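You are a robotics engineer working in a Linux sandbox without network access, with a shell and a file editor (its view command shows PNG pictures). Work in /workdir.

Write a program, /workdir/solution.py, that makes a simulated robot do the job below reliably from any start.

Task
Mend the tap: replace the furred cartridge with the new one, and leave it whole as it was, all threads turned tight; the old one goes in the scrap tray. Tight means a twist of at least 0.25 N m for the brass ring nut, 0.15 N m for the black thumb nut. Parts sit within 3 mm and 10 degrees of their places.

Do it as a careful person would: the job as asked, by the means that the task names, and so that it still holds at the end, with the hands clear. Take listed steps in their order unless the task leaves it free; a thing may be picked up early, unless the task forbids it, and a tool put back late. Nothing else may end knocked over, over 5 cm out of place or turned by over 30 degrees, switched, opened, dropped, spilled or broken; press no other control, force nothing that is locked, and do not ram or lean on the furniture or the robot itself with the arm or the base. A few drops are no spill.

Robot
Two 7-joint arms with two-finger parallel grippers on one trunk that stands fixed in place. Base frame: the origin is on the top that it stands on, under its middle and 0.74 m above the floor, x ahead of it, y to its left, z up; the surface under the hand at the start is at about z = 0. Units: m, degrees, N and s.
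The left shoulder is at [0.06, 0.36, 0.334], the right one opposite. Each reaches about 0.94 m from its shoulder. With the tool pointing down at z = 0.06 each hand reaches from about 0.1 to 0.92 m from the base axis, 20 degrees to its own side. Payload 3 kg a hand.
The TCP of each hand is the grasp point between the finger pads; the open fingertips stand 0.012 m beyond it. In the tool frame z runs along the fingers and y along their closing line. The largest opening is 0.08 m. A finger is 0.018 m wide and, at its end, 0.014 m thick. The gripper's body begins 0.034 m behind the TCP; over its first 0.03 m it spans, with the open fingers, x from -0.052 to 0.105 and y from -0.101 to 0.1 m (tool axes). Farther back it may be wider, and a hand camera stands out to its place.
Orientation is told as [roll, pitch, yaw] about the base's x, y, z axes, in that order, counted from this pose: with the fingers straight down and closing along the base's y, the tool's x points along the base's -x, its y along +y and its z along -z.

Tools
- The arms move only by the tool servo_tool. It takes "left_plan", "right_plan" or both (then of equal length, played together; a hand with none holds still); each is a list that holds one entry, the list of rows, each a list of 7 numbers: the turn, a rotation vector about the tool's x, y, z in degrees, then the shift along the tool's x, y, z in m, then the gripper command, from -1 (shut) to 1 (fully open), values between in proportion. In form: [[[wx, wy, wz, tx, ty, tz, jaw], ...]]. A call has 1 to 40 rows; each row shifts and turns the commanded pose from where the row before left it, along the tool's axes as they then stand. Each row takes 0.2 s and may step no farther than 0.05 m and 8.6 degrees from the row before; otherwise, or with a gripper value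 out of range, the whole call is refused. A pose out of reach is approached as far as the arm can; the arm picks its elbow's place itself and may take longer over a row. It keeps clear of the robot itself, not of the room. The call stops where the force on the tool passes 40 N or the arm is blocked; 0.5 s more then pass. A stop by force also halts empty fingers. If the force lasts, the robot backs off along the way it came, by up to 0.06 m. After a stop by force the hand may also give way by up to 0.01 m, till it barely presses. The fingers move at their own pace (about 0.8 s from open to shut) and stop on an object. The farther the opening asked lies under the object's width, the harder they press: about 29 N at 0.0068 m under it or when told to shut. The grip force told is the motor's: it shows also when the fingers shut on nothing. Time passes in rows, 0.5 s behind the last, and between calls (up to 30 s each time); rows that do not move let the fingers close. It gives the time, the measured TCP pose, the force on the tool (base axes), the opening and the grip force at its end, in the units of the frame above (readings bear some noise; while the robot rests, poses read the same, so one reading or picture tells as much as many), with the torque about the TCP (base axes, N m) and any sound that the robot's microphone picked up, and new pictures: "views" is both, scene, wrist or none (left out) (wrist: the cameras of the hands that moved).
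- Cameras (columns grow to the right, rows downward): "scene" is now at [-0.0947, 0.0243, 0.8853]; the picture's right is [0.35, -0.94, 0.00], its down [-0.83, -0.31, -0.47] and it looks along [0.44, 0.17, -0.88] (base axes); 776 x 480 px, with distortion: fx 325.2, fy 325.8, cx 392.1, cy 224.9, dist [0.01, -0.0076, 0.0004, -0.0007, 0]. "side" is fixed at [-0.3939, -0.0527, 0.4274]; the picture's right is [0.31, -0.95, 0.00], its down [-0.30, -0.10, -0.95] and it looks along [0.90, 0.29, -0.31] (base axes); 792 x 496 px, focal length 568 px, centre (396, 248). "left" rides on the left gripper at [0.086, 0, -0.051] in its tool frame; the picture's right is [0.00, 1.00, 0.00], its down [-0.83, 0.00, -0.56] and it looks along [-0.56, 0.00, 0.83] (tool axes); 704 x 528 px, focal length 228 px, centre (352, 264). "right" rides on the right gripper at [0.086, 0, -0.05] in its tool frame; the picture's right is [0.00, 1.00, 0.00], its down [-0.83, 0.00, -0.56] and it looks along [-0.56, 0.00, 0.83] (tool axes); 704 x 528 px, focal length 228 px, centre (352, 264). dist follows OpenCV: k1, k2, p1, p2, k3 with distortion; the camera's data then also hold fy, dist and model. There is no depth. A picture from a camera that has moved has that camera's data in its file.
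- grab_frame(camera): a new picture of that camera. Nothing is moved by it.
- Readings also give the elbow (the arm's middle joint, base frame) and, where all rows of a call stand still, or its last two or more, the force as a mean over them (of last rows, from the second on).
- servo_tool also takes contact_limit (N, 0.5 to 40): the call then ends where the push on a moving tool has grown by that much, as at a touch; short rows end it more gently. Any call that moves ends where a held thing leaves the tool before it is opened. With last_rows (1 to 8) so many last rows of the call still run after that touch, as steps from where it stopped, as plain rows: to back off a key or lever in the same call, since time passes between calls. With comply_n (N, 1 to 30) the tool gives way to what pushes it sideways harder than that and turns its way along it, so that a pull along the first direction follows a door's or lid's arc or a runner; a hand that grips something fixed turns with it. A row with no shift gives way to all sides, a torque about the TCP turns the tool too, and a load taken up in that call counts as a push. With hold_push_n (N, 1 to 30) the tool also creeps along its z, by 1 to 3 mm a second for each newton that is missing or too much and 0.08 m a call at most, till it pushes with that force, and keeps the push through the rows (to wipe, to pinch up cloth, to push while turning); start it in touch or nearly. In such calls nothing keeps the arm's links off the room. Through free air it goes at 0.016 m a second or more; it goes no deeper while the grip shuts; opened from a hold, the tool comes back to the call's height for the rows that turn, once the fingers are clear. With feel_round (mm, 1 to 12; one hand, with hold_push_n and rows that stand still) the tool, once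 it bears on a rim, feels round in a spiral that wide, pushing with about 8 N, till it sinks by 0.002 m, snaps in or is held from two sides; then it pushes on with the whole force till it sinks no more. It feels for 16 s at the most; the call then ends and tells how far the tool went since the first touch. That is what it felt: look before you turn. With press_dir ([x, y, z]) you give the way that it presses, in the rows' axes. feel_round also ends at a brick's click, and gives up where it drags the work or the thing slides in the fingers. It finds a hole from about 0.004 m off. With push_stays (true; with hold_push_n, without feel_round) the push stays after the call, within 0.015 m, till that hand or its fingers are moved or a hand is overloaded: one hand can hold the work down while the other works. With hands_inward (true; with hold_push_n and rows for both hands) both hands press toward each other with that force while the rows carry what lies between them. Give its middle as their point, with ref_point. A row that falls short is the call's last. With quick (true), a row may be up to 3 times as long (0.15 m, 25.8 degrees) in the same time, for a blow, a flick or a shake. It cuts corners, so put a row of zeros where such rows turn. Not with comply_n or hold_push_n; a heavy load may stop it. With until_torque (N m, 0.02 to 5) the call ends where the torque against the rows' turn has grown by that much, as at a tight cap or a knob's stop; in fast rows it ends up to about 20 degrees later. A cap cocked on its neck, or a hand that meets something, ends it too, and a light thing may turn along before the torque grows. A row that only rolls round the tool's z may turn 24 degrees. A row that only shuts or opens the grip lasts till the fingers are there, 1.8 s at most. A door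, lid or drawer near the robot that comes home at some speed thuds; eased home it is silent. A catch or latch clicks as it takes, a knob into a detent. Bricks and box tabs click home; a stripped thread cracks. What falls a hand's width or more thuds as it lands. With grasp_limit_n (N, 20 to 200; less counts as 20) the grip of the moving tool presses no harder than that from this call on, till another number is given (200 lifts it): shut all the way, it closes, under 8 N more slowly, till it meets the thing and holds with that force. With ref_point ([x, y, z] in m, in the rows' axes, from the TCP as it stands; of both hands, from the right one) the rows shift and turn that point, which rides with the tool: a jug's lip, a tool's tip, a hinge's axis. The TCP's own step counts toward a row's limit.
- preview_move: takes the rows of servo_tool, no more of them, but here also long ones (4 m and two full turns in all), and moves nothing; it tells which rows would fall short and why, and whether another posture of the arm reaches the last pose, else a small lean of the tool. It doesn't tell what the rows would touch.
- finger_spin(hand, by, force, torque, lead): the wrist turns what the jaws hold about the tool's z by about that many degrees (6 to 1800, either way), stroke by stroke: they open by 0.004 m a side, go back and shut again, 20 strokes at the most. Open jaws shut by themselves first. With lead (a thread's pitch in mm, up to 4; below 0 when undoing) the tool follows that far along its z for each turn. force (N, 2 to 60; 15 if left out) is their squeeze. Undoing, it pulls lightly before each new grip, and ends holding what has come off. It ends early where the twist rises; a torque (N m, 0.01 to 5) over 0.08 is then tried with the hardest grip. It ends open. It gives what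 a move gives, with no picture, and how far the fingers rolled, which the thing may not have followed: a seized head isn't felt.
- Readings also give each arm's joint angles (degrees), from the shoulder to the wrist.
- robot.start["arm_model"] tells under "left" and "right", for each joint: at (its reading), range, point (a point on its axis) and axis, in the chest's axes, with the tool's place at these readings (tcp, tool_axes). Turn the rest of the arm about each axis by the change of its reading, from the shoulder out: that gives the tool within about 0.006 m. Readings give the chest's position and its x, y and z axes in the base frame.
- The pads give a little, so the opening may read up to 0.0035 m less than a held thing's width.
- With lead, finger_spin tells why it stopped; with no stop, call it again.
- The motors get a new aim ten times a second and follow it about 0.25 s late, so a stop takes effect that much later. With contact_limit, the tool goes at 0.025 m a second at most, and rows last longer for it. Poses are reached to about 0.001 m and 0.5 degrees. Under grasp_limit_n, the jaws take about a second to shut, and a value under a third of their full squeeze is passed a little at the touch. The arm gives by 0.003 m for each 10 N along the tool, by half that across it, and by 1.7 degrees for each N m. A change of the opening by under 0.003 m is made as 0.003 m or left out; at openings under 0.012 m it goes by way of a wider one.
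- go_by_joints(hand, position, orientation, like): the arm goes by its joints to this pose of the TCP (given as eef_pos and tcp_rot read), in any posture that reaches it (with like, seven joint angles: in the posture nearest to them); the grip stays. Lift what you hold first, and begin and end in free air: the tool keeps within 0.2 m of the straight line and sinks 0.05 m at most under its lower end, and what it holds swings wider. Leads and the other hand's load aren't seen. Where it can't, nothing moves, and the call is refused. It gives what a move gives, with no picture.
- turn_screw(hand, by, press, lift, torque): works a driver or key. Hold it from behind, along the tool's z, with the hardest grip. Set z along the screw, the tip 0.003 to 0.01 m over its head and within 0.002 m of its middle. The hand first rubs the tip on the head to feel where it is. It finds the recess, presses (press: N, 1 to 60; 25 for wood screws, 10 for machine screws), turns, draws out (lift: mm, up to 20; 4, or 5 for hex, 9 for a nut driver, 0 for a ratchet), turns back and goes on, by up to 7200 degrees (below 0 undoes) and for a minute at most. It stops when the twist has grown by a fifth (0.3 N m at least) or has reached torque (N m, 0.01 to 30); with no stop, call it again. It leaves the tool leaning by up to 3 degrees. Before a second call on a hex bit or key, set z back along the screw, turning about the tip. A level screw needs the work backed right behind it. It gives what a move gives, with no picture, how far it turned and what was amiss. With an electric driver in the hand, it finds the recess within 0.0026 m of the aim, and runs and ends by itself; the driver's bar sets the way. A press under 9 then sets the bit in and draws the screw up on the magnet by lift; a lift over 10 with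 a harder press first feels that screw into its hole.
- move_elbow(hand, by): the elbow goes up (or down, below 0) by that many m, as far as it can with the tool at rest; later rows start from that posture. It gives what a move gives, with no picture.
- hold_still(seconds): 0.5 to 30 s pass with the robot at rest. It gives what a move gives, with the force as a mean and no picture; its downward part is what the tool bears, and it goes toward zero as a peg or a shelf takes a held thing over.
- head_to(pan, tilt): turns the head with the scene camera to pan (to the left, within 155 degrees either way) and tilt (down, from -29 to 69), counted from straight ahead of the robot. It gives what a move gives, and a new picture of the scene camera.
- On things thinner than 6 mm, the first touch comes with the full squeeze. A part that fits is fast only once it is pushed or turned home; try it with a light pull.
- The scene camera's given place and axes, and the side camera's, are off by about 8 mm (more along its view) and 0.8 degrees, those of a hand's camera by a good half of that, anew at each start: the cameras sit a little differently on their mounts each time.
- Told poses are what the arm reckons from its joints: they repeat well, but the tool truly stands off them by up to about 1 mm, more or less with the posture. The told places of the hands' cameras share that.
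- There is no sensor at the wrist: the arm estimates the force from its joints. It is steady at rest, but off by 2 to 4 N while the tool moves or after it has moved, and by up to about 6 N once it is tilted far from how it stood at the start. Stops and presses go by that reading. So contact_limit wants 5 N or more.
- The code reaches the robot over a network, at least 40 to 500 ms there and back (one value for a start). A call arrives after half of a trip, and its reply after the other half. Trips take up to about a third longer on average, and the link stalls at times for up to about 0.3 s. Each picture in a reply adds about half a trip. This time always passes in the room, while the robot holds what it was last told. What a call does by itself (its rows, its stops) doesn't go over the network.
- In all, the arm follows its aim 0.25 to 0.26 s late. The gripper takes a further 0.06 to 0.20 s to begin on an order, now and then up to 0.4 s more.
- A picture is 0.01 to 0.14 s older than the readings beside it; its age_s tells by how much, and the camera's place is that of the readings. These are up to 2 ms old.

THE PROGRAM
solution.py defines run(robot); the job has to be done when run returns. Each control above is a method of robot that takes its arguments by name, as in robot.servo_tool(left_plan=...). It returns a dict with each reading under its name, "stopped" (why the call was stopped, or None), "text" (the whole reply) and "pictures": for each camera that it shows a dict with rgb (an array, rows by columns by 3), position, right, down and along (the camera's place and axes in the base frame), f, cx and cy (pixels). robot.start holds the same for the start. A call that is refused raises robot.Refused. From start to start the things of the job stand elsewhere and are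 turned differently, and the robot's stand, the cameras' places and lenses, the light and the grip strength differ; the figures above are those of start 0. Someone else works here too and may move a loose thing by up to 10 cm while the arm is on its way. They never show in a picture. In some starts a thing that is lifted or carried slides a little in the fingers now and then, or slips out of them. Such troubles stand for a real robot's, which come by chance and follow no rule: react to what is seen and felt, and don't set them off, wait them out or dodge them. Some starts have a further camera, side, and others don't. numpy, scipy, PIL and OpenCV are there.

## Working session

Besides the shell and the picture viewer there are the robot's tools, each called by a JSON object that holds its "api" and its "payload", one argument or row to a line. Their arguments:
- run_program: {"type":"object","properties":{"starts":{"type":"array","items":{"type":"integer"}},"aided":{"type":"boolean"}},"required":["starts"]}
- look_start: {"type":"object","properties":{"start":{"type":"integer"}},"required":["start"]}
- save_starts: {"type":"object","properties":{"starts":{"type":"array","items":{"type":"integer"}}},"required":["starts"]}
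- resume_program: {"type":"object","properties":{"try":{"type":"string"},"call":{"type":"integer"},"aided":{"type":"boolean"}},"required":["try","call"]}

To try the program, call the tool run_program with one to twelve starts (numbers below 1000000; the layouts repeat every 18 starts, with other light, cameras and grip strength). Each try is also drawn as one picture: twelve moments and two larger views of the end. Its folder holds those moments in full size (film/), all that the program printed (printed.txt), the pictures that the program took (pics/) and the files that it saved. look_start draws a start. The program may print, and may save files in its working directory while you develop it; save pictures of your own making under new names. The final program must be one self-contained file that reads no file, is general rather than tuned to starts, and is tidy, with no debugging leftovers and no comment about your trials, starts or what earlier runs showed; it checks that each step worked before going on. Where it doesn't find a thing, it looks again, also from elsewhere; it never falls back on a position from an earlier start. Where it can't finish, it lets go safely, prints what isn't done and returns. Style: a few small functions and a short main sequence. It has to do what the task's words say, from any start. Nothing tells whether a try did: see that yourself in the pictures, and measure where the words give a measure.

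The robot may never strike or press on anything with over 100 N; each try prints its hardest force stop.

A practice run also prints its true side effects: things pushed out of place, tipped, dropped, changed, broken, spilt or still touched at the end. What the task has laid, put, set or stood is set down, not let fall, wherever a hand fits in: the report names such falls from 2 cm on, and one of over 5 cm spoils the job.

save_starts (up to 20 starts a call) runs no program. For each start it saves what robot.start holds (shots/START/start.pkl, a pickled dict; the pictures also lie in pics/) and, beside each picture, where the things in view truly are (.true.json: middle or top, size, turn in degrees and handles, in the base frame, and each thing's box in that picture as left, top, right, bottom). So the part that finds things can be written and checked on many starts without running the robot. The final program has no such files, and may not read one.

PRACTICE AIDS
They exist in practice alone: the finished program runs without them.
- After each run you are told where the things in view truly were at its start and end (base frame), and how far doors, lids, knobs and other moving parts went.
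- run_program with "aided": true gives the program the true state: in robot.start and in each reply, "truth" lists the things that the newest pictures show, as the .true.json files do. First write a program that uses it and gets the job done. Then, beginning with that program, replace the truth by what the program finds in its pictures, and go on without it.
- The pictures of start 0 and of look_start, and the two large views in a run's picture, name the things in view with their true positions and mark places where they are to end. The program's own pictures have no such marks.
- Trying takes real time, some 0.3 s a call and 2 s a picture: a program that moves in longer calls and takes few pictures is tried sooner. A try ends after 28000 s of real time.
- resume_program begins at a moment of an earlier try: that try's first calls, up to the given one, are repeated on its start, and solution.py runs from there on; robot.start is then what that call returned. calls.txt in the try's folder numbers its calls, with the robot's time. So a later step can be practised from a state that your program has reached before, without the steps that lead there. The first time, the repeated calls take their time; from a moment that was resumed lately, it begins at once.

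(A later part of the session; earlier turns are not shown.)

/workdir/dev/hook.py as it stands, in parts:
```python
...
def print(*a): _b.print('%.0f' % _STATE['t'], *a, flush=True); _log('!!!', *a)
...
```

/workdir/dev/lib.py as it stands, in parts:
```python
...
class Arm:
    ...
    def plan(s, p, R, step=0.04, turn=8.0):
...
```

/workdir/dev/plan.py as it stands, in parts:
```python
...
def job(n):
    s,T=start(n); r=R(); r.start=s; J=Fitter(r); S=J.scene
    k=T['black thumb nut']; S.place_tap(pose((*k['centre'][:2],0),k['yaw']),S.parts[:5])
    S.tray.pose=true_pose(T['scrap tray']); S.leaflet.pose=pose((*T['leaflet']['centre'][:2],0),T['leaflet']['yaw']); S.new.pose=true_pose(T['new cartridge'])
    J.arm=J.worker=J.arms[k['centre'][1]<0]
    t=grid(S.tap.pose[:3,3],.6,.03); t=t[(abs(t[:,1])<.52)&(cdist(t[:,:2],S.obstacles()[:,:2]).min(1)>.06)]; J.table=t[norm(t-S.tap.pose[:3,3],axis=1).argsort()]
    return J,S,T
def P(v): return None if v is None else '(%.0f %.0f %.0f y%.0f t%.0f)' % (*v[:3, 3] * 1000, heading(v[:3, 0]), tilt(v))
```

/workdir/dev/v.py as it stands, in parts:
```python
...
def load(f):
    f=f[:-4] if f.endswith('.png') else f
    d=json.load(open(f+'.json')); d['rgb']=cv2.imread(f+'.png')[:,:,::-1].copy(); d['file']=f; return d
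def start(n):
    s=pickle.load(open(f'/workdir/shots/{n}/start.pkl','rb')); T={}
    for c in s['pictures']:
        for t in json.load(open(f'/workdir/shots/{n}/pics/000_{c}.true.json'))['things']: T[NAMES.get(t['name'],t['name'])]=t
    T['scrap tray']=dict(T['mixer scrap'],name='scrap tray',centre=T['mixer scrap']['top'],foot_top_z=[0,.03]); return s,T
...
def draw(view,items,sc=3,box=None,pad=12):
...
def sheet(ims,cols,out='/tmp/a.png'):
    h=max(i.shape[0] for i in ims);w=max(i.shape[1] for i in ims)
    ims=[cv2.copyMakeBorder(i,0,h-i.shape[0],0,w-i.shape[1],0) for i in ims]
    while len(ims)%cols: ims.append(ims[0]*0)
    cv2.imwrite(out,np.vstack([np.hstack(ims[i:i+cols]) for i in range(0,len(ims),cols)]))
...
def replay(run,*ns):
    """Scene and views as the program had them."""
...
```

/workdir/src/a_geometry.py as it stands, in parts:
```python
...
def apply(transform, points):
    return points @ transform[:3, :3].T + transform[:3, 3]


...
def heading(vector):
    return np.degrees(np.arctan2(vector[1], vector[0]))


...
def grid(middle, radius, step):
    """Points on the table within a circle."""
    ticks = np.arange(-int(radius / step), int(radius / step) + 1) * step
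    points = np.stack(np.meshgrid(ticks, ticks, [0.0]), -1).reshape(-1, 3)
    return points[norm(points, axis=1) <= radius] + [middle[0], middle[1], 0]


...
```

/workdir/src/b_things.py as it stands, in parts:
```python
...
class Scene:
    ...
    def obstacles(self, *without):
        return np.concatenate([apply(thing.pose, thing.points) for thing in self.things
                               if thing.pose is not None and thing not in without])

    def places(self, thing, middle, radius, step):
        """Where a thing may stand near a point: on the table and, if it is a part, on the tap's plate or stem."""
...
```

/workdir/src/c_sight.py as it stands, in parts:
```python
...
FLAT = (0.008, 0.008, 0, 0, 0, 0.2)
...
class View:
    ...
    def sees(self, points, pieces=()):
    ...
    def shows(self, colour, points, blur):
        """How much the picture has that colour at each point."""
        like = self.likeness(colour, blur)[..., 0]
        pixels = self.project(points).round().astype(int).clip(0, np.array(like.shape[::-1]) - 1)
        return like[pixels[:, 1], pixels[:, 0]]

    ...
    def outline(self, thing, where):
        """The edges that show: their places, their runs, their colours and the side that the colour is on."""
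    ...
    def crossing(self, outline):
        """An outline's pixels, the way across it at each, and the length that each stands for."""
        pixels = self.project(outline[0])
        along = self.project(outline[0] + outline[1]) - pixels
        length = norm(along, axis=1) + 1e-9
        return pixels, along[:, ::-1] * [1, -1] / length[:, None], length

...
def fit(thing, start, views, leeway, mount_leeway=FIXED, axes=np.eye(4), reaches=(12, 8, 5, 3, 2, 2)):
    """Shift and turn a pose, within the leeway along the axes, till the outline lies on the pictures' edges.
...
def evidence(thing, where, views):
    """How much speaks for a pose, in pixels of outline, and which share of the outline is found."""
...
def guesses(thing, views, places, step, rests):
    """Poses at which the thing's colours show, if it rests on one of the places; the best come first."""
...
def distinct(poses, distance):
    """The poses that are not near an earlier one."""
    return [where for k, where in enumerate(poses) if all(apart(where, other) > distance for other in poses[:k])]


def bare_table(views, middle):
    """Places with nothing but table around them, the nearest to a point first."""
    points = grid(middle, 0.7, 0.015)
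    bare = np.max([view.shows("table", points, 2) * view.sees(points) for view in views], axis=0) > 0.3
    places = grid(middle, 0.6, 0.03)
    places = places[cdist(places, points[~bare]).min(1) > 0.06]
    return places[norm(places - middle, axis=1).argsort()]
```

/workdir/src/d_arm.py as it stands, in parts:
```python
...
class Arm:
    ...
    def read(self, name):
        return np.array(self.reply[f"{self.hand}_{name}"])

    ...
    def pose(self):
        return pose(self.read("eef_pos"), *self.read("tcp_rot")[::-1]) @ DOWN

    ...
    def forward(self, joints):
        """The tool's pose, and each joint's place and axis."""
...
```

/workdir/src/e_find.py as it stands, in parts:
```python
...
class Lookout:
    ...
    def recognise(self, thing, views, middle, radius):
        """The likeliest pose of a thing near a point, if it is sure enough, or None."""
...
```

```bash
cd /workdir && cat dev/hook.py dev/flip.py dev/v.py dev/plan.py dev/sub.py; tail -75 runs/017_start3/log.txt | head -50
```

```text
# ---- development log (not part of the final program)
import json as _json, sys as _sys, time as _time, pickle as _pickle, builtins as _b
_LOG = open('log.txt', 'w'); _STATE = {'n': 0, 'truth': {}, 'depth': 0, 't': 0}
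_NAMES = {'cartridge': 'new cartridge', 'mixer scrap': 'scrap tray'}
def _log(*a): _b.print('%5.0f' % _STATE['t'], ' ' * _STATE['depth'], *a, file=_LOG, flush=True)
def print(*a): _b.print('%.0f' % _STATE['t'], *a, flush=True); _log('!!!', *a)
def _fmt(v):
    if isinstance(v, Thing): return v.name + ('' if v.pose is None else '@' + _fmt(v.pose))
    if isinstance(v, Arm): return v.hand
    if isinstance(v, np.ndarray) and v.shape == (4, 4):
        t = tilt(v); t = 180 - t if t > 90 and _STATE.get('tool') else t
        return '(%.1f %.1f %.1f y%.0f t%.0f)' % (*v[:3, 3] * 1000, heading(v[:3, 0]), t)
    if isinstance(v, np.ndarray) and v.shape == (3,): return str((v * 1000).round().astype(int).tolist())
    if isinstance(v, (list, tuple)): return '[%s]' % ' '.join(map(_fmt, v)) if len(v) < 4 else '[%d]' % len(v)
    if isinstance(v, float): return '%.4g' % v
    return type(v).__name__ if isinstance(v, View) else getattr(v, '__name__', str(v))
def _truth(thing):
    t = _STATE['truth'].get(getattr(thing, 'name', None))
    return '' if not t else 'TRUE %s z%s y%s t%s' % (t.get('centre') or t.get('top'), t.get('foot_top_z'), t.get('yaw'), t.get('tilt'))
def _trace(cls, name):
    f = getattr(cls, name)
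    def g(self, *a, **k):
        if name not in ('confirm', 'recognise', 'check_grasp'): _log(name, *map(_fmt, a))
        _STATE['depth'] += 1; c = _time.process_time()
        try: r = f(self, *a, **k)
        finally: _STATE['depth'] -= 1
        if name in ('confirm', 'recognise', 'any_grip', 'meeting', 'calibrate', 'placing'):
            _log('=', name, _fmt(a[0]) if a else _fmt(self.arm.mount), '' if name == 'confirm' else _fmt(r), 'share %.2f' % _STATE.get('share', 0), _truth(a[0]) if a else '', 'cpu %.1f' % (_time.process_time() - c))
        return r
    g.__name__ = name; setattr(cls, name, g)
for _n in 'survey calibrate search inspect confirm recognise take put relay topple any_grip meeting hand_over recover take_off scrap fit_on insert spin'.split(): _trace(Fitter, _n)
_likeliest = likeliest
def likeliest(*a, **k):
    r = _likeliest(*a, **k); _STATE['share'], _STATE['fit'] = r[1], r[0]; return r
_grasp = Fitter.check_grasp
def _check(self):
    e = self.arm.pose @ self.arm.grasp
    try: _grasp(self)
    finally: _log('= grasp', (inv(self.arm.pose)[:3, :3] @ (_STATE['fit'] - e)[:3, 3] * 1000).round(1), 'tilt %.1f turn %.1f share %.2f' % (tilt(inv(e) @ _STATE['fit']), turned(e, _STATE['fit']), _STATE['share']), _fmt(e), _truth(self.arm.load))
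Fitter.check_grasp = _check
_call = Arm.call
def _logged(self, tool, **o):
    try: return _call(self, tool, **o)
    finally:
        r = self.reply; _STATE['t'] = r['t']; _STATE['tool'] = True
        heard = [l for l in r['text'].split('\n') if l.startswith(('heard', 'fingers rolled'))]
        kind = 'joints' if tool == 'go_by_joints' else 'spin' if tool == 'finger_spin' else 'feel' if 'feel_round' in o else 'creep' if 'contact_limit' in o else 'rows'
        _log('.', self.hand[0], kind, _fmt(self.pose), 'gap %.1f' % (1000 * self.gap), 'F', r[self.hand + '_contact_force'], 'q', self.read('joint angles').round().astype(int).tolist(), ('like %s' % np.round(o['like']).astype(int).tolist()) if 'like' in o else '', (r['stopped'] or '')[:90], heard or '')
        _STATE['tool'] = False
Arm.call = _logged
_look = Fitter.look
def _looked(self):
    grab = self.robot.grab_frame; got = {}
    class R:
        def grab_frame(_, **k): got.update(grab(**k)); return got
    robot, self.robot = self.robot, R()
    try: view = _look(self)
    finally: self.robot = robot
    pic = got['pictures'][self.arm.hand]; _STATE['n'] += 1; name = 'v%03d' % _STATE['n']
    _STATE['truth'].update({_NAMES.get(t['name'], t['name']): t for t in got.get('truth', [])})
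    cv2.imwrite(name + '.png', pic['rgb'][:, :, ::-1])
    _json.dump({**{k: np.asarray(v).tolist() for k, v in pic.items() if k != 'rgb'}, 'tool': self.arm.pose.tolist(), 'gap': self.arm.gap, 'truth': got.get('truth', []), 'mount': self.arm.mount.tolist(), 'hand': self.arm.hand,
                'scene': [None if t.pose is None else t.pose.tolist() for t in self.scene.things], 'load': self.arm.load and self.arm.load.name, 'grasp': self.arm.grasp.tolist() if self.arm.load else None}, open(name + '.json', 'w'))
    _log('look', name); return view
Fitter.look = _looked


# ---- practice: turn each part on its head, then let the program put it right
def _true_pose(f, p):
    f.look(); t = _STATE['truth'][p.name]; return t
def run(robot):
    f = Fitter(robot); s = f.scene; outer = [s.knob, s.lever, s.cover, s.ring]
    try:
        f.attempt(f.survey)
        for p in outer: f.attempt(f.take_off, p)
        for p in outer:
            f.use(f.other(f.worker))
            flip = twist((0, 0, p.high[2])) @ pose(roll=180)
            real, Fitter.check_on = Fitter.check_on, lambda self, thing: True
            p.pose = p.pose @ flip
            try: f.relay(p)
            except Retry as why:
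                print('flip failed', why); Fitter.check_on = real; f.attempt(f.recover); continue
            Fitter.check_on = real
            believed = p.pose @ flip
            f.use(f.worker); f.inspect(p, believed[:3, 3] * (1, 1, 0))
            print('flipped', p.name, 'seen', _fmt(p.pose), _truth(p))
            if _STATE['truth'][p.name]['tilt'] > 170 and (p.pose is None or tilt(p.pose) < 170):
                p.pose = p.resting(believed); real, Fitter.check_on = Fitter.check_on, lambda self, thing: self.look() is not None
                try: f.take(p)
                finally: Fitter.check_on = real
                f.hand_over(*f.meeting()); f.put()
            f.attempt(f.take_off, p)
            print('righted', _fmt(p), _truth(p))
    except (GiveUp, Retry) as why: print('GAVE UP', why)
    f.stand_clear()
"""Offline helpers on top of the production modules."""
import sys,glob,json,pickle,time,os
for f in ('a_geometry','b_things','c_sight'): exec(compile(open(f'/workdir/src/{f}.py').read(),f,'exec'))
NAMES={'cartridge':'new cartridge'}
CENTRE={'new cartridge':(0,-.0015,0),'furred cartridge':(0,-.0015,0),'mixer lever':(.0305,0,0)}
def true_pose(t):
    n=NAMES.get(t['name'],t['name']); return pose((*t['centre'][:2],max(0,t['foot_top_z'][0])),t['yaw'])@twist(-np.array(CENTRE.get(n,(0,0,0))))
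def load(f):
    f=f[:-4] if f.endswith('.png') else f
    d=json.load(open(f+'.json')); d['rgb']=cv2.imread(f+'.png')[:,:,::-1].copy(); d['file']=f; return d
def start(n):
    s=pickle.load(open(f'/workdir/shots/{n}/start.pkl','rb')); T={}
    for c in s['pictures']:
        for t in json.load(open(f'/workdir/shots/{n}/pics/000_{c}.true.json'))['things']: T[NAMES.get(t['name'],t['name'])]=t
    T['scrap tray']=dict(T['mixer scrap'],name='scrap tray',centre=T['mixer scrap']['top'],foot_top_z=[0,.03]); return s,T
def err(a,b):
    d=inv(b)@a; return (np.r_[a[:3,3]-b[:3,3]]*1000).round(1).tolist(), np.degrees(turn_of(d)).round(1).tolist()
def draw(view,items,sc=3,box=None,pad=12):
    im=cv2.resize((np.exp(view.shades)-12).clip(0,255).astype(np.uint8)[:,:,::-1],None,fx=sc,fy=sc,interpolation=cv2.INTER_CUBIC); allp=[]
    for k,(thing,T) in enumerate(items):
        uv=view.project(view.outline(thing,T)[0]); allp.append(uv)
        for u in uv: cv2.circle(im,tuple(np.round(((u+0.5)*sc-0.5)*16).astype(int)),13,[(0,255,0),(255,255,0),(0,255,255)][k%3],-1,cv2.LINE_AA,4)
    if box is None:
        uv=np.concatenate(allp); box=[*np.maximum(uv.min(0)-pad,0),*(uv.max(0)+pad)] if len(uv) else (0,0,50,50)
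    x0,y0,x1,y1=[int(v*sc) for v in box]
    return im[y0:y1,x0:x1]
def sheet(ims,cols,out='/tmp/a.png'):
    h=max(i.shape[0] for i in ims);w=max(i.shape[1] for i in ims)
    ims=[cv2.copyMakeBorder(i,0,h-i.shape[0],0,w-i.shape[1],0) for i in ims]
    while len(ims)%cols: ims.append(ims[0]*0)
    cv2.imwrite(out,np.vstack([np.hstack(ims[i:i+cols]) for i in range(0,len(ims),cols)]))
SH=[np.array([.06,.36,.334]),np.array([.06,-.36,.334])]
def hand_view(d,mount,S=None,load=None):
    return View(d,S.things if S else [],mount,[(None,gripper(d['gap']),np.array(d['tool']))])
def show(m): return (m[:3,3]*1000).round(1).tolist(), np.degrees(turn_of(m)).round(2).tolist()
def replay(run,*ns):
    """Scene and views as the program had them."""
    S=Scene(SH); vs=[]
    for n in ns:
        d=load(f'/workdir/runs/{run}/v{n:03d}')
        if not vs:
            for t,p in zip(S.things,d['scene']): t.pose=None if p is None else np.array(p)
        v=hand_view(d,np.array(d['mount']),S); v.d=d; vs.append(v)
        if d['load']: p=[p for p in S.parts if p.name==d['load']][0]; v.screens.append((p,p.solids,np.array(d['tool'])@np.array(d['grasp'])))
    return S,vs
def P(v): return None if v is None else '(%.1f %.1f %.1f y%.0f t%.0f)' % (*v[:3, 3] * 1000, heading(v[:3, 0]), tilt(v))
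import sys; sys.path.insert(0,'/workdir')
exec(open('/workdir/dev/v.py').read())
for f in ('d_arm','e_find','f_job'): exec(compile(open(f'/workdir/src/{f}.py').read(),f,'exec'))
class R:
    class Refused(Exception): pass
def job(n):
    s,T=start(n); r=R(); r.start=s; J=Fitter(r); S=J.scene
    k=T['black thumb nut']; S.place_tap(pose((*k['centre'][:2],0),k['yaw']),S.parts[:5])
    S.tray.pose=true_pose(T['scrap tray']); S.leaflet.pose=pose((*T['leaflet']['centre'][:2],0),T['leaflet']['yaw']); S.new.pose=true_pose(T['new cartridge'])
    J.arm=J.worker=J.arms[k['centre'][1]<0]
    t=grid(S.tap.pose[:3,3],.6,.03); t=t[(abs(t[:,1])<.52)&(cdist(t[:,:2],S.obstacles()[:,:2]).min(1)>.06)]; J.table=t[norm(t-S.tap.pose[:3,3],axis=1).argsort()]
    return J,S,T
def P(v): return None if v is None else '(%.0f %.0f %.0f y%.0f t%.0f)' % (*v[:3, 3] * 1000, heading(v[:3, 0]), tilt(v))
def sub(f,*pairs):
    f='/workdir/'+f; s=open(f).read()
    for a,b in pairs:
        assert s.count(a)==1,(f,a,s.count(a)); s=s.replace(a,b)
    open(f,'w').write(s)
  723  . l joints (357.1 63.5 619.8 y135 t0) gap 77.3 F [-0.5, 0.0, 0.6] q [44, -19, 0, 96, 0, 103, 0] like [45, -19, 0, 96, 0, 103, 0]  
  723  inspect chrome cover@(468.3 -219.7 1.1 y18 t0) [468, -220, 0]
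  726   . r joints (468.1 -219.5 129.8 y119 t0) gap 78.0 F [-0.9, -0.2, 1.4] q [11, 3, 8, 151, -1, 26, 81] like [19, 3, 0, 151, 0, 26, 80]  
  726   look v042
  730   . r joints (468.5 -219.7 129.7 y-116 t0) gap 78.0 F [-1.7, 0.1, -0.2] q [16, 3, 3, 150, 0, 26, -45] like [19, 3, 0, 151, 0, 26, -45]  
  730   look v043
  734   . r joints (468.2 -219.8 130.1 y9 t0) gap 78.0 F [-1.4, -0.8, 1.6] q [9, 3, 9, 151, -2, 26, -169] like [19, 3, 0, 151, 0, 26, -170]  
  734   look v044
  734   = recognise chrome cover (470.1 -217.4 27.9 y-45 t180) share 0.64 TRUE [0.469, -0.218, 0.014] z[0.0, 0.028] y45.0 t180 cpu 11.3
  734  !!! flipped chrome cover seen (470.1 -217.4 27.9 y-45 t180) TRUE [0.469, -0.218, 0.014] z[0.0, 0.028] y45.0 t180
  734  take_off chrome cover@(470.1 -217.4 27.9 y-45 t180)
  734   relay chrome cover@(470.1 -217.4 27.9 y-45 t180)
  734    take chrome cover@(470.1 -217.4 27.9 y-45 t180)
  734     any_grip chrome cover@(470.1 -217.4 27.9 y-45 t180) None
  734     = any_grip chrome cover@(470.1 -217.4 27.9 y-45 t180) [right (470.1 -217.4 14.9 y-9 t180) 0.055] share 0.64 TRUE [0.469, -0.218, 0.014] z[0.0, 0.028] y45.0 t180 cpu 1.3
  748     . r rows (468.2 -219.8 130.0 y9 t0) gap 78.0 F [-1.4, -0.6, 1.4] q [9, 3, 9, 151, -2, 26, -169]   
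  749     . r joints (469.8 -217.2 104.9 y-9 t0) gap 78.0 F [-0.1, -0.8, 1.4] q [20, 8, -1, 150, 0, 22, -152] like [19, 8, 0, 150, 0, 22, -152]  
  749      look v045
  749     = confirm chrome cover@(470.5 -217.7 27.9 y-45 t180)  share 0.73 TRUE [0.469, -0.218, 0.014] z[0.0, 0.028] y45.0 t180 cpu 0.3
  754     . r creep (471.2 -217.4 15.3 y-9 t0) gap 78.0 F [-0.5, 0.2, 2.1] q [20, 24, 0, 147, -1, 9, -151]   
  755     . r rows (470.2 -217.4 15.4 y-9 t0) gap 78.0 F [-0.6, -0.9, 1.4] q [18, 24, 1, 147, 0, 9, -152]   
  756     . r rows (470.3 -218.4 14.8 y-9 t0) gap 78.0 F [-1.3, -1.1, 1.2] q [19, 24, 0, 147, 0, 9, -152]   
  756     . r rows (470.7 -217.2 15.0 y-9 t0) gap 78.0 F [-1.9, -1.4, 0.2] q [20, 24, 0, 147, -1, 9, -151]   
  757     . r rows (470.7 -217.2 14.9 y-9 t0) gap 78.0 F [-1.7, -1.4, 0.2] q [20, 24, 0, 147, -1, 9, -151]   
  759     . r rows (470.7 -218.1 14.9 y-9 t0) gap 0.0 F [-2.0, -1.1, 0.5] q [19, 24, 0, 147, -1, 8, -151]   
  759  !!! Trying again: the jaws did not get what they were to take.
  759  recover
  760   . r rows (470.7 -218.1 14.9 y-9 t0) gap 22.0 F [-2.1, -1.2, 0.5] q [19, 24, 0, 147, -1, 8, -151]   
  762   . r rows (470.3 -218.5 105.2 y-9 t0) gap 22.0 F [-1.5, -0.6, -0.7] q [17, 8, 2, 150, -1, 22, -151]   
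  762  take_off chrome cover@(470.5 -217.7 27.9 y-45 t180)
  762   relay chrome cover@(470.5 -217.7 27.9 y-45 t180)
  762    take chrome cover@(470.5 -217.7 27.9 y-45 t180)
  762     any_grip chrome cover@(470.5 -217.7 27.9 y-45 t180) None
  762     = any_grip chrome cover@(470.5 -217.7 27.9 y-45 t180) [right (470.5 -217.7 14.9 y-9 t180) 0.055] share 0.73 TRUE [0.469, -0.218, 0.014] z[0.0, 0.028] y45.0 t180 cpu 1.2
  765     . r rows (470.4 -218.4 105.0 y-9 t0) gap 77.0 F [-1.7, -0.7, -0.7] q [17, 8, 2, 150, -1, 22, -151]   
  765      look v046
  765     = confirm chrome cover  share 0.02 TRUE [0.469, -0.218, 0.014] z[0.0, 0.028] y45.0 t180 cpu 0.3
  765     inspect chrome cover [470, -218, 28]
  766      . r joints (470.1 -217.6 157.8 y9 t0) gap 77.0 F [-0.7, -0.6, -0.9] q [16, -1, 4, 150, 0, 31, -170] like [19, -1, 0, 150, 0, 31, -170]  
  766      look v047
  770      . r joints (470.6 -218.0 157.7 y-116 t0) gap 77.0 F [0.0, -0.2, 0.3] q [14, -1, 5, 150, 0, 31, -45] like [19, -1, 0, 150, 0, 31, -45]  
  770      look v048
  774      . r joints (470.7 -217.8 157.7 y119 t0) gap 77.0 F [-0.9, -1.1, -0.1] q [12, -1, 7, 150, 0, 31, 80] like [19, -1, 0, 150, 0, 31, 80]  
  774      look v049
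  774      = recognise chrome cover None share 0.30 TRUE [0.469, -0.218, 0.014] z[0.0, 0.028] y45.0 t180 cpu 4.3
  774     search chrome cover [470, -218, 28]
  781      . r joints (470.1 -217.5 340.0 y119 t0) gap 77.0 F [-0.9, -0.1, 0.1] q [18, -20, 1, 139, 0, 61, 80] like [19, -20, 0, 139, 0, 61, 80]  
  781      look v050
  785      . r joints (470.2 -217.2 339.6 y-116 t0) gap 77.0 F [-1.2, -0.3, 0.3] q [20, -20, -1, 139, 0, 61, -45] like [19, -20, 0, 139, 0, 61, -45]  
  785      look v051
```

```bash
cd /workdir && ls runs/017_start3 | head -100 | tr '\n' ' '; cat > /tmp/s.py <<'E'
exec(open('/workdir/dev/v.py').read())
ims=[cv2.resize(cv2.imread(f'/workdir/runs/017_start3/v{n:03d}.png'),None,fx=.65,fy=.65) for n in (45,46,47,50,53,54)]
sheet(ims,3)
for n in (45,46,47,50,53,54,55):
    d=json.load(open(f'/workdir/runs/017_start3/v{n:03d}.json')); print(n,[(t['name'],t.get('centre'),t.get('tilt')) for t in d['truth'] if 'cover' in t['name']])
E
python3 /tmp/s.py
```

```text
calls.txt film film.png log.txt pics printed.txt solution.py v001.json v001.png v002.json v002.png v003.json v003.png v004.json v004.png v005.json v005.png v006.json v006.png v007.json v007.png v008.json v008.png v009.json v009.png v010.json v010.png v011.json v011.png v012.json v012.png v013.json v013.png v014.json v014.png v015.json v015.png v016.json v016.png v017.json v017.png v018.json v018.png v019.json v019.png v020.json v020.png v021.json v021.png v022.json v022.png v023.json v023.png v024.json v024.png v025.json v025.png v026.json v026.png v027.json v027.png v028.json v028.png v029.json v029.png v030.json v030.png v031.json v031.png v032.json v032.png v033.json v033.png v034.json v034.png v035.json v035.png v036.json v036.png v037.json v037.png v038.json v038.png v039.json v039.png v040.json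 v040.png v041.json v041.png v042.json v042.png v043.json v043.png v044.json v044.png v045.json v045.png v046.json v046.png v047.json 45 [('chrome cover', [0.469, -0.218, 0.014], 180)]
46 []
47 []
50 []
53 []
54 []
55 []
```

View /tmp/a.png

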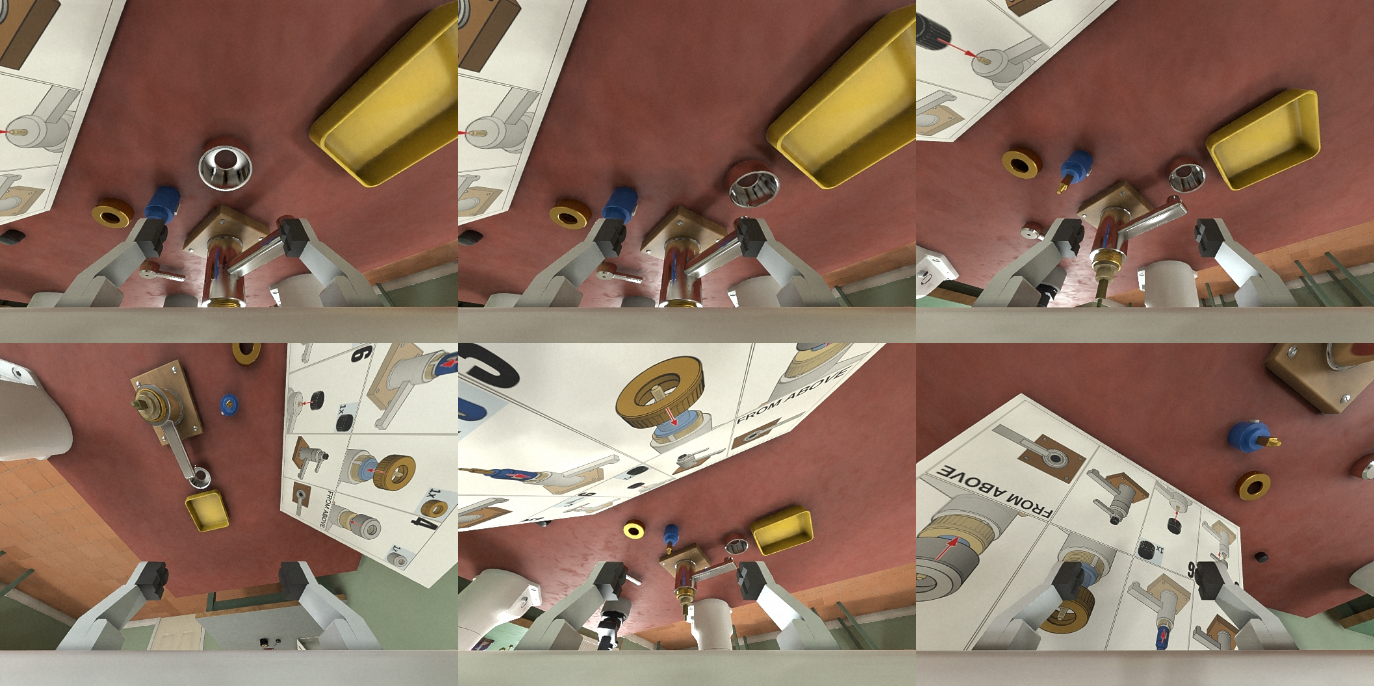

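```bash
cd /workdir && grep -n 'hand_over\|meeting\|!!!' runs/017_start12/log.txt | cut -c1-200; n=$(grep -n 'hand_over' runs/017_start12/log.txt | head -1 | cut -d: -f1); sed -n "$n,+14p" runs/017_start12/log.txt | cut -c1-260; python3 - <<'E'
import pickle,numpy as np
s=pickle.load(open('/workdir/shots/12/start.pkl','rb'))
np.set_printoptions(precision=3,suppress=True)
for h in ('left','right'):
    print(h,s[h+'_eef_pos'],s[h+'_joint angles'],s[h+'_elbow']); print(np.array(s['arm_model'][h]['point']))
print(s.keys())
E
ls runs/017_start12/film
```

```text
175:  502  !!! flip failed the jaws did not get what they were to take
190:  522   meeting
191:  522   = meeting (-2.8 3.8 9.2 y-0 t0) [(300.0 -157.1 200.0 y17 t90) (0.0 0.0 14.0 y-0 t180)] share 0.69  cpu 0.2
192:  522   hand_over (300.0 -157.1 200.0 y17 t90) (0.0 0.0 14.0 y-0 t180)
197:  532  !!! flip failed the right hand was stopped (stopped (right hand): the arm was blocked; the commanded pose is now the measured one)
235:  606   meeting
236:  606   = meeting (-2.8 3.8 9.2 y-0 t0) [(300.0 -163.0 200.0 y0 t90) (0.0 0.0 26.5 y144 t180)] share 0.71  cpu 0.7
237:  606   hand_over (300.0 -163.0 200.0 y0 t90) (0.0 0.0 26.5 y144 t180)
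241:  614  !!! flip failed the right hand was stopped (stopped (right hand): the force on the tool passed its limit at 92 N (the readings are from after the stop); the commanded pose is now the measur
277:  680   meeting
278:  680   = meeting (-2.8 3.8 9.2 y-0 t0) [(300.0 -152.7 200.0 y0 t90) (0.0 0.0 19.0 y162 t180)] share 0.65  cpu 0.5
279:  680   hand_over (300.0 -152.7 200.0 y0 t90) (0.0 0.0 19.0 y162 t180)
284:  691  !!! flip failed the right hand was stopped (stopped (right hand): the arm was blocked; the commanded pose is now the measured one)
  522   hand_over (300.0 -157.1 200.0 y17 t90) (0.0 0.0 14.0 y-0 t180)
  524    . l rows (580.7 271.5 149.8 y-126 t0) gap 15.6 F [-0.2, -0.7, -1.3] q [10, 13, 0, 132, 0, 36, 64]   
  528    . l joints (300.1 -157.4 199.7 y-94 t90) gap 15.6 F [3.8, -1.1, -3.4] q [53, 16, 1, 143, 142, 72, 12] like [55, 16, 0, 143, 143, 73, 13]  
  530    . r rows (354.2 -60.7 620.4 y-135 t0) gap 60.1 F [0.8, -0.6, -1.2] q [48, -19, -2, 96, -1, 103, 1]   
  532    . r joints (410.5 -158.0 351.9 y-160 t43) gap 60.1 F [1.3, -0.3, -0.5] q [18, -5, -1, 122, 25, 98, 1] like [10, -2, -1, 129, 31, 97, 2] stopped (right hand): the arm was blocked; the commanded pose is now the measured one 
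  532  !!! flip failed the right hand was stopped (stopped (right hand): the arm was blocked; the commanded pose is now the measured one)
  532  recover
  533   . r rows (410.6 -157.9 351.8 y-160 t43) gap 80.1 F [1.3, 0.1, -0.6] q [18, -5, -1, 122, 25, 98, 1]   
  534   . r rows (410.6 -156.7 354.2 y-160 t43) gap 80.1 F [1.2, -1.3, -0.8] q [18, -5, -1, 122, 25, 99, 1]  stopped in row 2 (right hand): the arm was blocked; the commanded pose is now the measured 
  537   . l rows (300.3 -61.6 200.1 y-92 t90) gap 15.6 F [2.8, -1.8, -2.8] q [47, 8, -3, 156, 133, 79, 12]   
  539   . r joints (354.2 -61.1 621.0 y-134 t0) gap 80.1 F [2.1, 0.2, -1.8] q [46, -19, 0, 96, 0, 103, 0] like [45, -19, 0, 96, 0, 103, 0]  
  539   put
  541    . l rows (300.1 -61.6 250.0 y-93 t90) gap 15.6 F [3.0, -1.4, -3.6] q [47, -2, -2, 158, 132, 73, 17]   
  545    . l joints (530.5 311.6 250.4 y-180 t0) gap 15.6 F [0.8, -0.9, -0.8] q [8, -6, -3, 139, 0, 47, 6] like [6, -6, 0, 139, 0, 47, 6]  
  548    . l rows (529.8 311.0 102.7 y-180 t0) gap 15.6 F [0.7, 0.0, 0.4] q [8, 13, -2, 143, 1, 25, 5]   
left [0.4389, 0.5086, 0.327] [-23.0, -24.2, 1.4, 144.4, 0.7, 59.8, -22.0] [0.011, 0.3369, 0.6559]
[[ 0.06   0.36   0.   ]
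 [ 0.06   0.36   0.   ]
 [-0.059  0.309  0.288]
 [ 0.011  0.337  0.322]
 [ 0.357  0.476  0.2  ]
 [ 0.357  0.476  0.2  ]
 [ 0.439  0.509  0.093]]
right [0.4803, 0.0673, 0.3927] [40.2, 7.1, 5.6, 100.6, -0.7, 72.4, 46.0] [0.147, -0.2759, 0.637]
[[ 0.06  -0.36   0.   ]
 [ 0.06  -0.36   0.   ]
 [ 0.09  -0.335  0.314]
 [ 0.147 -0.276  0.303]
 [ 0.419  0.004  0.266]
 [ 0.419  0.004  0.266]
 [ 0.48   0.068  0.159]]
dict_keys(['stopped', 'text', 't', 'left_eef_pos', 'left_tcp_rot', 'left_contact_force', 'left_ft_torque', 'left_finger_gap', 'left_finger_force', 'left_joint angles', 'left_elbow', 'right_eef_pos', 'right_tcp_rot', 'right_contact_force', 'right_ft_torque', 'right_finger_gap', 'right_finger_force', 'right_joint angles', 'right_elbow', 'chest position', 'chest axes', 'head pan, tilt', 'pictures', 'arm_model'])
00_0s.png
01_24s.png
02_55s.png
03_79s.png
04_102s.png
05_213s.png
06_260s.png
07_349s.png
08_449s.png
09_529s.png
10_662s.png
11_736s.png
```

```bash
cd /workdir && cat > /tmp/s.py <<'E'
exec(open('/workdir/dev/plan.py').read())
np.set_printoptions(precision=3,suppress=True)
for n in range(18):
    J,S,T=job(n); print(n,J.worker.hand,'tap',P(S.tap.pose),'leaf',P(S.leaflet.pose),'new',P(S.new.pose),'tray',P(S.tray.pose),[a.read('joint angles')[0] for a in J.arms])
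J,S,T=job(12)
for a,q in zip(J.arms,([53,16,1,143,142,72,12],[18,-5,-1,122,25,98,1])):
    t,p,ax=a.forward(np.array(q,float)); print(t[:3,3],t[:3,2],t[:3,0]); print(p)
im=cv2.imread('/workdir/runs/017_start12/film/09_529s.png'); print(im.shape)
a=cv2.imread('/workdir/shots/12/pics/000_scene.png')
sheet([im,a],2)
E
python3 /tmp/s.py
```

```text
0 left tap (375 247 0 y-135 t0) leaf (581 45 0 y-122 t0) new (408 371 0 y160 t0) tray (184 71 0 y-135 t0) [np.float64(-21.1), np.float64(35.5)]
1 left tap (375 247 0 y-135 t0) leaf (588 72 0 y-152 t0) new (424 402 0 y69 t0) tray (184 71 0 y-135 t0) [np.float64(-10.5), np.float64(33.7)]
2 left tap (375 247 0 y-135 t0) leaf (607 -9 0 y-132 t0) new (473 271 0 y94 t0) tray (184 71 0 y-135 t0) [np.float64(-12.6), np.float64(36.9)]
3 right tap (318 -191 0 y-45 t0) leaf (632 -51 0 y-52 t0) new (423 -128 0 y-19 t0) tray (495 -382 0 y-45 t0) [np.float64(-8.8), np.float64(-24.7)]
4 left tap (375 247 0 y-135 t0) leaf (616 125 0 y-128 t0) new (352 144 0 y32 t0) tray (184 71 0 y-135 t0) [np.float64(-2.9), np.float64(39.3)]
5 left tap (375 247 0 y-135 t0) leaf (637 130 0 y-148 t0) new (203 254 0 y-47 t0) tray (184 71 0 y-135 t0) [np.float64(-13.0), np.float64(39.3)]
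6 right tap (318 -191 0 y-45 t0) leaf (582 -22 0 y-26 t0) new (165 -72 0 y124 t0) tray (495 -382 0 y-45 t0) [np.float64(41.2), np.float64(-32.3)]
7 left tap (375 247 0 y-135 t0) leaf (558 44 0 y-153 t0) new (304 491 0 y7 t0) tray (184 71 0 y-135 t0) [np.float64(-24.0), np.float64(35.9)]
8 right tap (318 -191 0 y-45 t0) leaf (581 -22 0 y-30 t0) new (265 -91 0 y12 t0) tray (495 -382 0 y-45 t0) [np.float64(41.1), np.float64(-17.2)]
9 left tap (375 247 0 y-135 t0) leaf (494 -22 0 y-128 t0) new (469 340 0 y40 t0) tray (184 71 0 y-135 t0) [np.float64(-15.6), np.float64(15.2)]
10 right tap (318 -191 0 y-45 t0) leaf (592 -84 0 y-27 t0) new (221 -265 0 y-53 t0) tray (495 -382 0 y-45 t0) [np.float64(42.2), np.float64(-10.3)]
11 left tap (375 247 0 y-135 t0) leaf (606 57 0 y-140 t0) new (510 408 0 y29 t0) tray (184 71 0 y-135 t0) [np.float64(-6.6), np.float64(36.0)]
12 left tap (375 247 0 y-135 t0) leaf (676 70 0 y-136 t0) new (434 149 0 y-156 t0) tray (184 71 0 y-135 t0) [np.float64(-23.0), np.float64(40.2)]
13 right tap (318 -191 0 y-45 t0) leaf (566 -10 0 y-61 t0) new (83 -162 0 y69 t0) tray (495 -382 0 y-45 t0) [np.float64(37.4), np.float64(-19.6)]
14 left tap (375 247 0 y-135 t0) leaf (581 60 0 y-123 t0) new (448 387 0 y-95 t0) tray (184 71 0 y-135 t0) [np.float64(-16.9), np.float64(37.6)]
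15 right tap (318 -191 0 y-45 t0) leaf (625 -32 0 y-35 t0) new (150 -80 0 y14 t0) tray (495 -382 0 y-45 t0) [np.float64(35.0), np.float64(-18.5)]
16 left tap (339 212 0 y-135 t0) leaf (539 80 0 y-148 t0) new (340 377 0 y54 t0) tray (148 35 0 y-135 t0) [np.float64(-27.3), np.float64(42.1)]
17 left tap (339 212 0 y-135 t0) leaf (592 -53 0 y-134 t0) new (559 326 0 y173 t0) tray (148 35 0 y-135 t0) [np.float64(-17.1), np.float64(41.9)]
[ 0.304 -0.154  0.197] [ 0.003 -1.    -0.017] [-0.009 -0.017  1.   ]
[[ 0.06   0.36   0.334]
 [ 0.06   0.36   0.334]
 [ 0.112  0.29   0.638]
 [ 0.159  0.226  0.615]
 [ 0.284  0.052  0.286]
 [ 0.284  0.052  0.286]
 [ 0.303 -0.054  0.198]]
[ 0.412 -0.156  0.354] [-0.631  0.246 -0.736] [-0.773 -0.282  0.568]
[[ 0.06  -0.36   0.334]
 [ 0.06  -0.36   0.334]
 [ 0.034 -0.369  0.649]
 [ 0.112 -0.344  0.656]
 [ 0.475 -0.233  0.555]
 [ 0.475 -0.233  0.555]
 [ 0.476 -0.181  0.427]]
(400, 640, 3)
```

View /tmp/a.png

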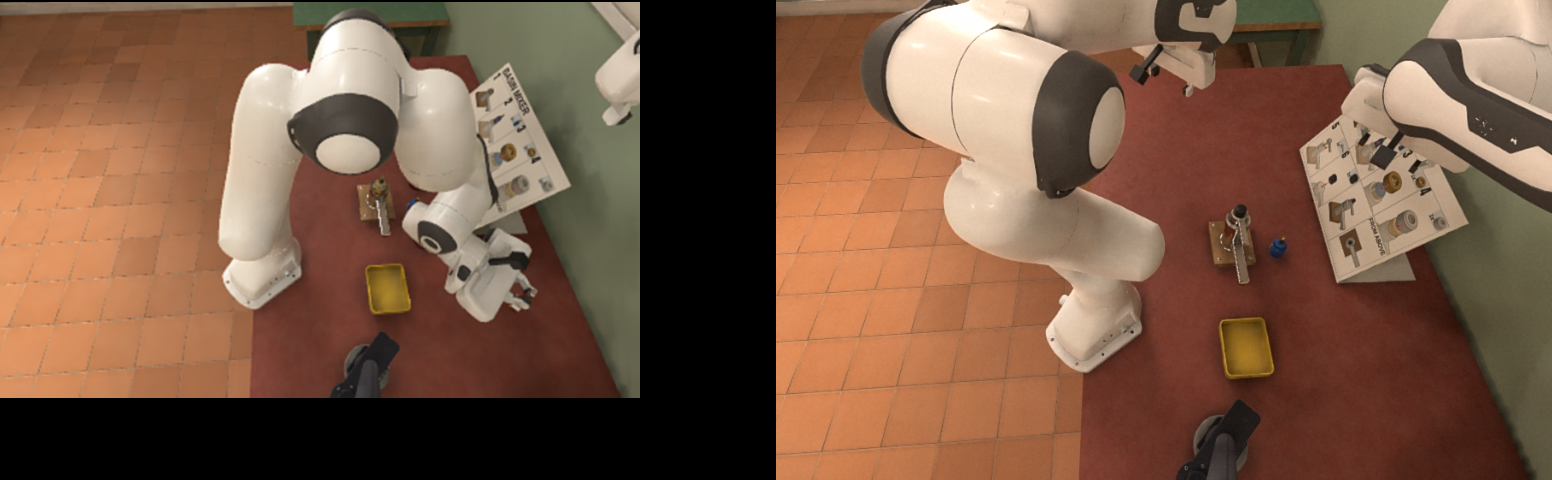

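```bash
cd /workdir && cat > /tmp/s.py <<'E'
exec(open('/workdir/dev/plan.py').read())
np.set_printoptions(precision=3,suppress=True)
for n in range(18):
    J,S,T=job(n); print(n,J.worker.hand,[ (a.pose[:3,3].round(2).tolist(), round(heading(a.pose[:3,3]-a.shoulder))) for a in J.arms])
ims=[]
for run in ('016_start2','016_start3','017_start12'):
    S,vs=replay(run,1,2,3,4,5,6); S,_=replay(run,8)
    for v in vs: v.things=S.things
    at=S.tap.pose[:3,3]; pts=grid(at,.9,.005)
    bare=np.max([v.shows('table',pts,2)*v.sees(pts) for v in vs],axis=0)>0.3
    im=np.zeros((400,400,3),np.uint8)
    def px(p): return (int(200-(p[1])*220),int(280-(p[0])*220))
    for p in pts[bare]: cv2.circle(im,px(p),1,(60,60,200),-1)
    for p in S.obstacles(): cv2.circle(im,px(p),1,(255,255,255),-1)
    for p in bare_table(vs,at): cv2.circle(im,px(p),1,(0,255,0),-1)
    ims.append(im)
    l=apply(inv(S.tap.pose),pts[bare]); print(run,P(S.tap.pose),np.percentile(l[:,:2],[0,.1,.5,99.5,99.9,100],axis=0).T)
    print(cv2.minAreaRect(pts[bare][:,:2].astype(np.float32)))
sheet(ims,3)
E
python3 /tmp/s.py
```

```text
0 left [([0.44, 0.51, 0.33], 22), ([0.58, 0.04, 0.4], 38)]
1 left [([0.41, 0.43, 0.36], 11), ([0.56, 0.03, 0.38], 38)]
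2 left [([0.43, 0.47, 0.43], 16), ([0.48, 0.04, 0.42], 43)]
3 right [([0.48, -0.06, 0.35], -45), ([0.38, -0.53, 0.41], -28)]
4 left [([0.37, 0.41, 0.42], 9), ([0.57, 0.1, 0.33], 42)]
5 left [([0.36, 0.47, 0.43], 20), ([0.55, 0.1, 0.33], 43)]
6 right [([0.55, -0.11, 0.38], -43), ([0.38, -0.56, 0.36], -32)]
7 left [([0.36, 0.51, 0.44], 26), ([0.59, 0.08, 0.33], 39)]
8 right [([0.48, -0.08, 0.43], -47), ([0.41, -0.48, 0.39], -19)]
9 left [([0.46, 0.49, 0.36], 17), ([0.48, 0.06, 0.37], 45)]
10 right [([0.48, -0.07, 0.41], -46), ([0.4, -0.44, 0.4], -12)]
11 left [([0.38, 0.41, 0.4], 9), ([0.49, 0.01, 0.38], 41)]
12 left [([0.44, 0.51, 0.33], 21), ([0.48, 0.07, 0.39], 45)]
13 right [([0.48, -0.03, 0.37], -42), ([0.45, -0.52, 0.39], -22)]
14 left [([0.46, 0.49, 0.39], 18), ([0.55, 0.08, 0.4], 42)]
15 right [([0.51, -0.03, 0.43], -41), ([0.35, -0.46, 0.35], -19)]
16 left [([0.35, 0.54, 0.44], 31), ([0.48, 0.08, 0.4], 46)]
17 left [([0.35, 0.49, 0.43], 24), ([0.48, 0.09, 0.4], 47)]
016_start2 (375 247 0 y-135 t0) [[-0.721 -0.714 -0.7    0.724  0.743  0.75 ]
 [-0.374 -0.372 -0.367  0.508  0.517  0.522]]
((0.414264440536499, 0.19069260358810425), (1.4767895936965942, 0.891577959060669), 43.870365142822266)
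016_start3 (319 -191 0 y-45 t0) [[-0.69  -0.682 -0.668  0.728  0.732  0.736]
 [-0.37  -0.367 -0.36   0.487  0.494  0.498]]
((0.3811219036579132, -0.16310954093933105), (0.8575970530509949, 1.428228735923767), 44.23609924316406)
017_start12 (375 248 0 y-135 t0) [[-0.708 -0.701 -0.692  0.726  0.746  0.753]
 [-0.375 -0.37  -0.365  0.49   0.497  0.506]]
((0.4025900363922119, 0.18751150369644165), (1.4601755142211914, 0.8803478479385376), 45.00000762939453)
```

View /tmp/a.png

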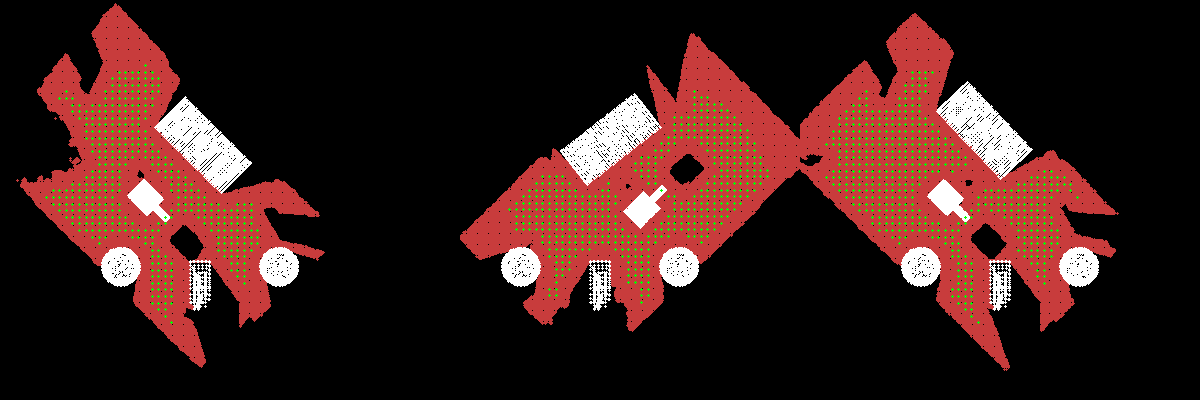

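```bash
cd /workdir && cat > /tmp/s.py <<'E'
exec(open('/workdir/dev/plan.py').read())
def tot(thing,where,views):
    e,s=evidence(thing,where,views); 
    T=sum((1+abs(o[3]))@v.crossing(o)[2] for v in views for o in [v.outline(thing,where)] if len(o[0]))
    return 'ev %.0f share %.2f total %.0f'%(e,s,T)
J,_,_=job(3)
S,vs=replay('017_start3',53,54,55); J.scene=S
w=J.recognise(S.cover,vs,np.array([.581,-.121,0]),0.07); print(P(w),tot(S.cover,w,vs), apply(inv(S.leaflet.pose),w[:3,3]))
S,vs=replay('017_start3',47,48,49); J.scene=S
t=time.time(); w=J.recognise(S.cover,vs,np.array([.470,-.218,0]),0.13); print(P(w),w is not None and tot(S.cover,w,vs),time.time()-t)
ims=[draw(v,[(S.cover,w)],4,pad=30) for v in vs] if w is not None else []
S,vs=replay('017_start3',50,51,52); J.scene=S
step=S.cover.size/12
g=guesses(S.cover,vs,S.places(S.cover,np.array([.47,-.218,0]),.4,step),step,S.cover.rests)
for x in distinct(g,.04): print(P(x),tot(S.cover,fit(S.cover,x,vs,FLAT,reaches=(5,3,2,2)),vs))
if w is not None: print(tot(S.cover,w,vs)); ims+=[draw(v,[(S.cover,w)],6,pad=25) for v in vs]; sheet(ims,3)
E
python3 /tmp/s.py
```

```text
(620 -142 28 y45 t90) ev 107 share 0.56 total 393 [ 0.06159927 -0.07367396  0.0277    ]
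(431 -294 3 y-45 t0) ev 657 share 0.63 total 1970 7.2754082679748535
(581 -121 28 y-129 t90) ev -63 share 0.24 total 1011
(616 -142 28 y45 t90) ev 60 share 0.42 total 450
(560 -79 0 y0 t0) ev -18 share 0.28 total 828
(685 -246 0 y0 t0) ev -44 share 0.22 total 565
(505 -65 28 y45 t90) ev -153 share 0.18 total 1268
(650 -204 28 y-129 t90) ev -46 share 0.25 total 959
(519 -31 0 y0 t0) ev -91 share 0.20 total 885
(636 -253 28 y45 t90) ev -207 share 0.11 total 1109
(470 4 28 y117 t90) ev -124 share 0.11 total 658
ev 390 share 0.64 total 1128
```

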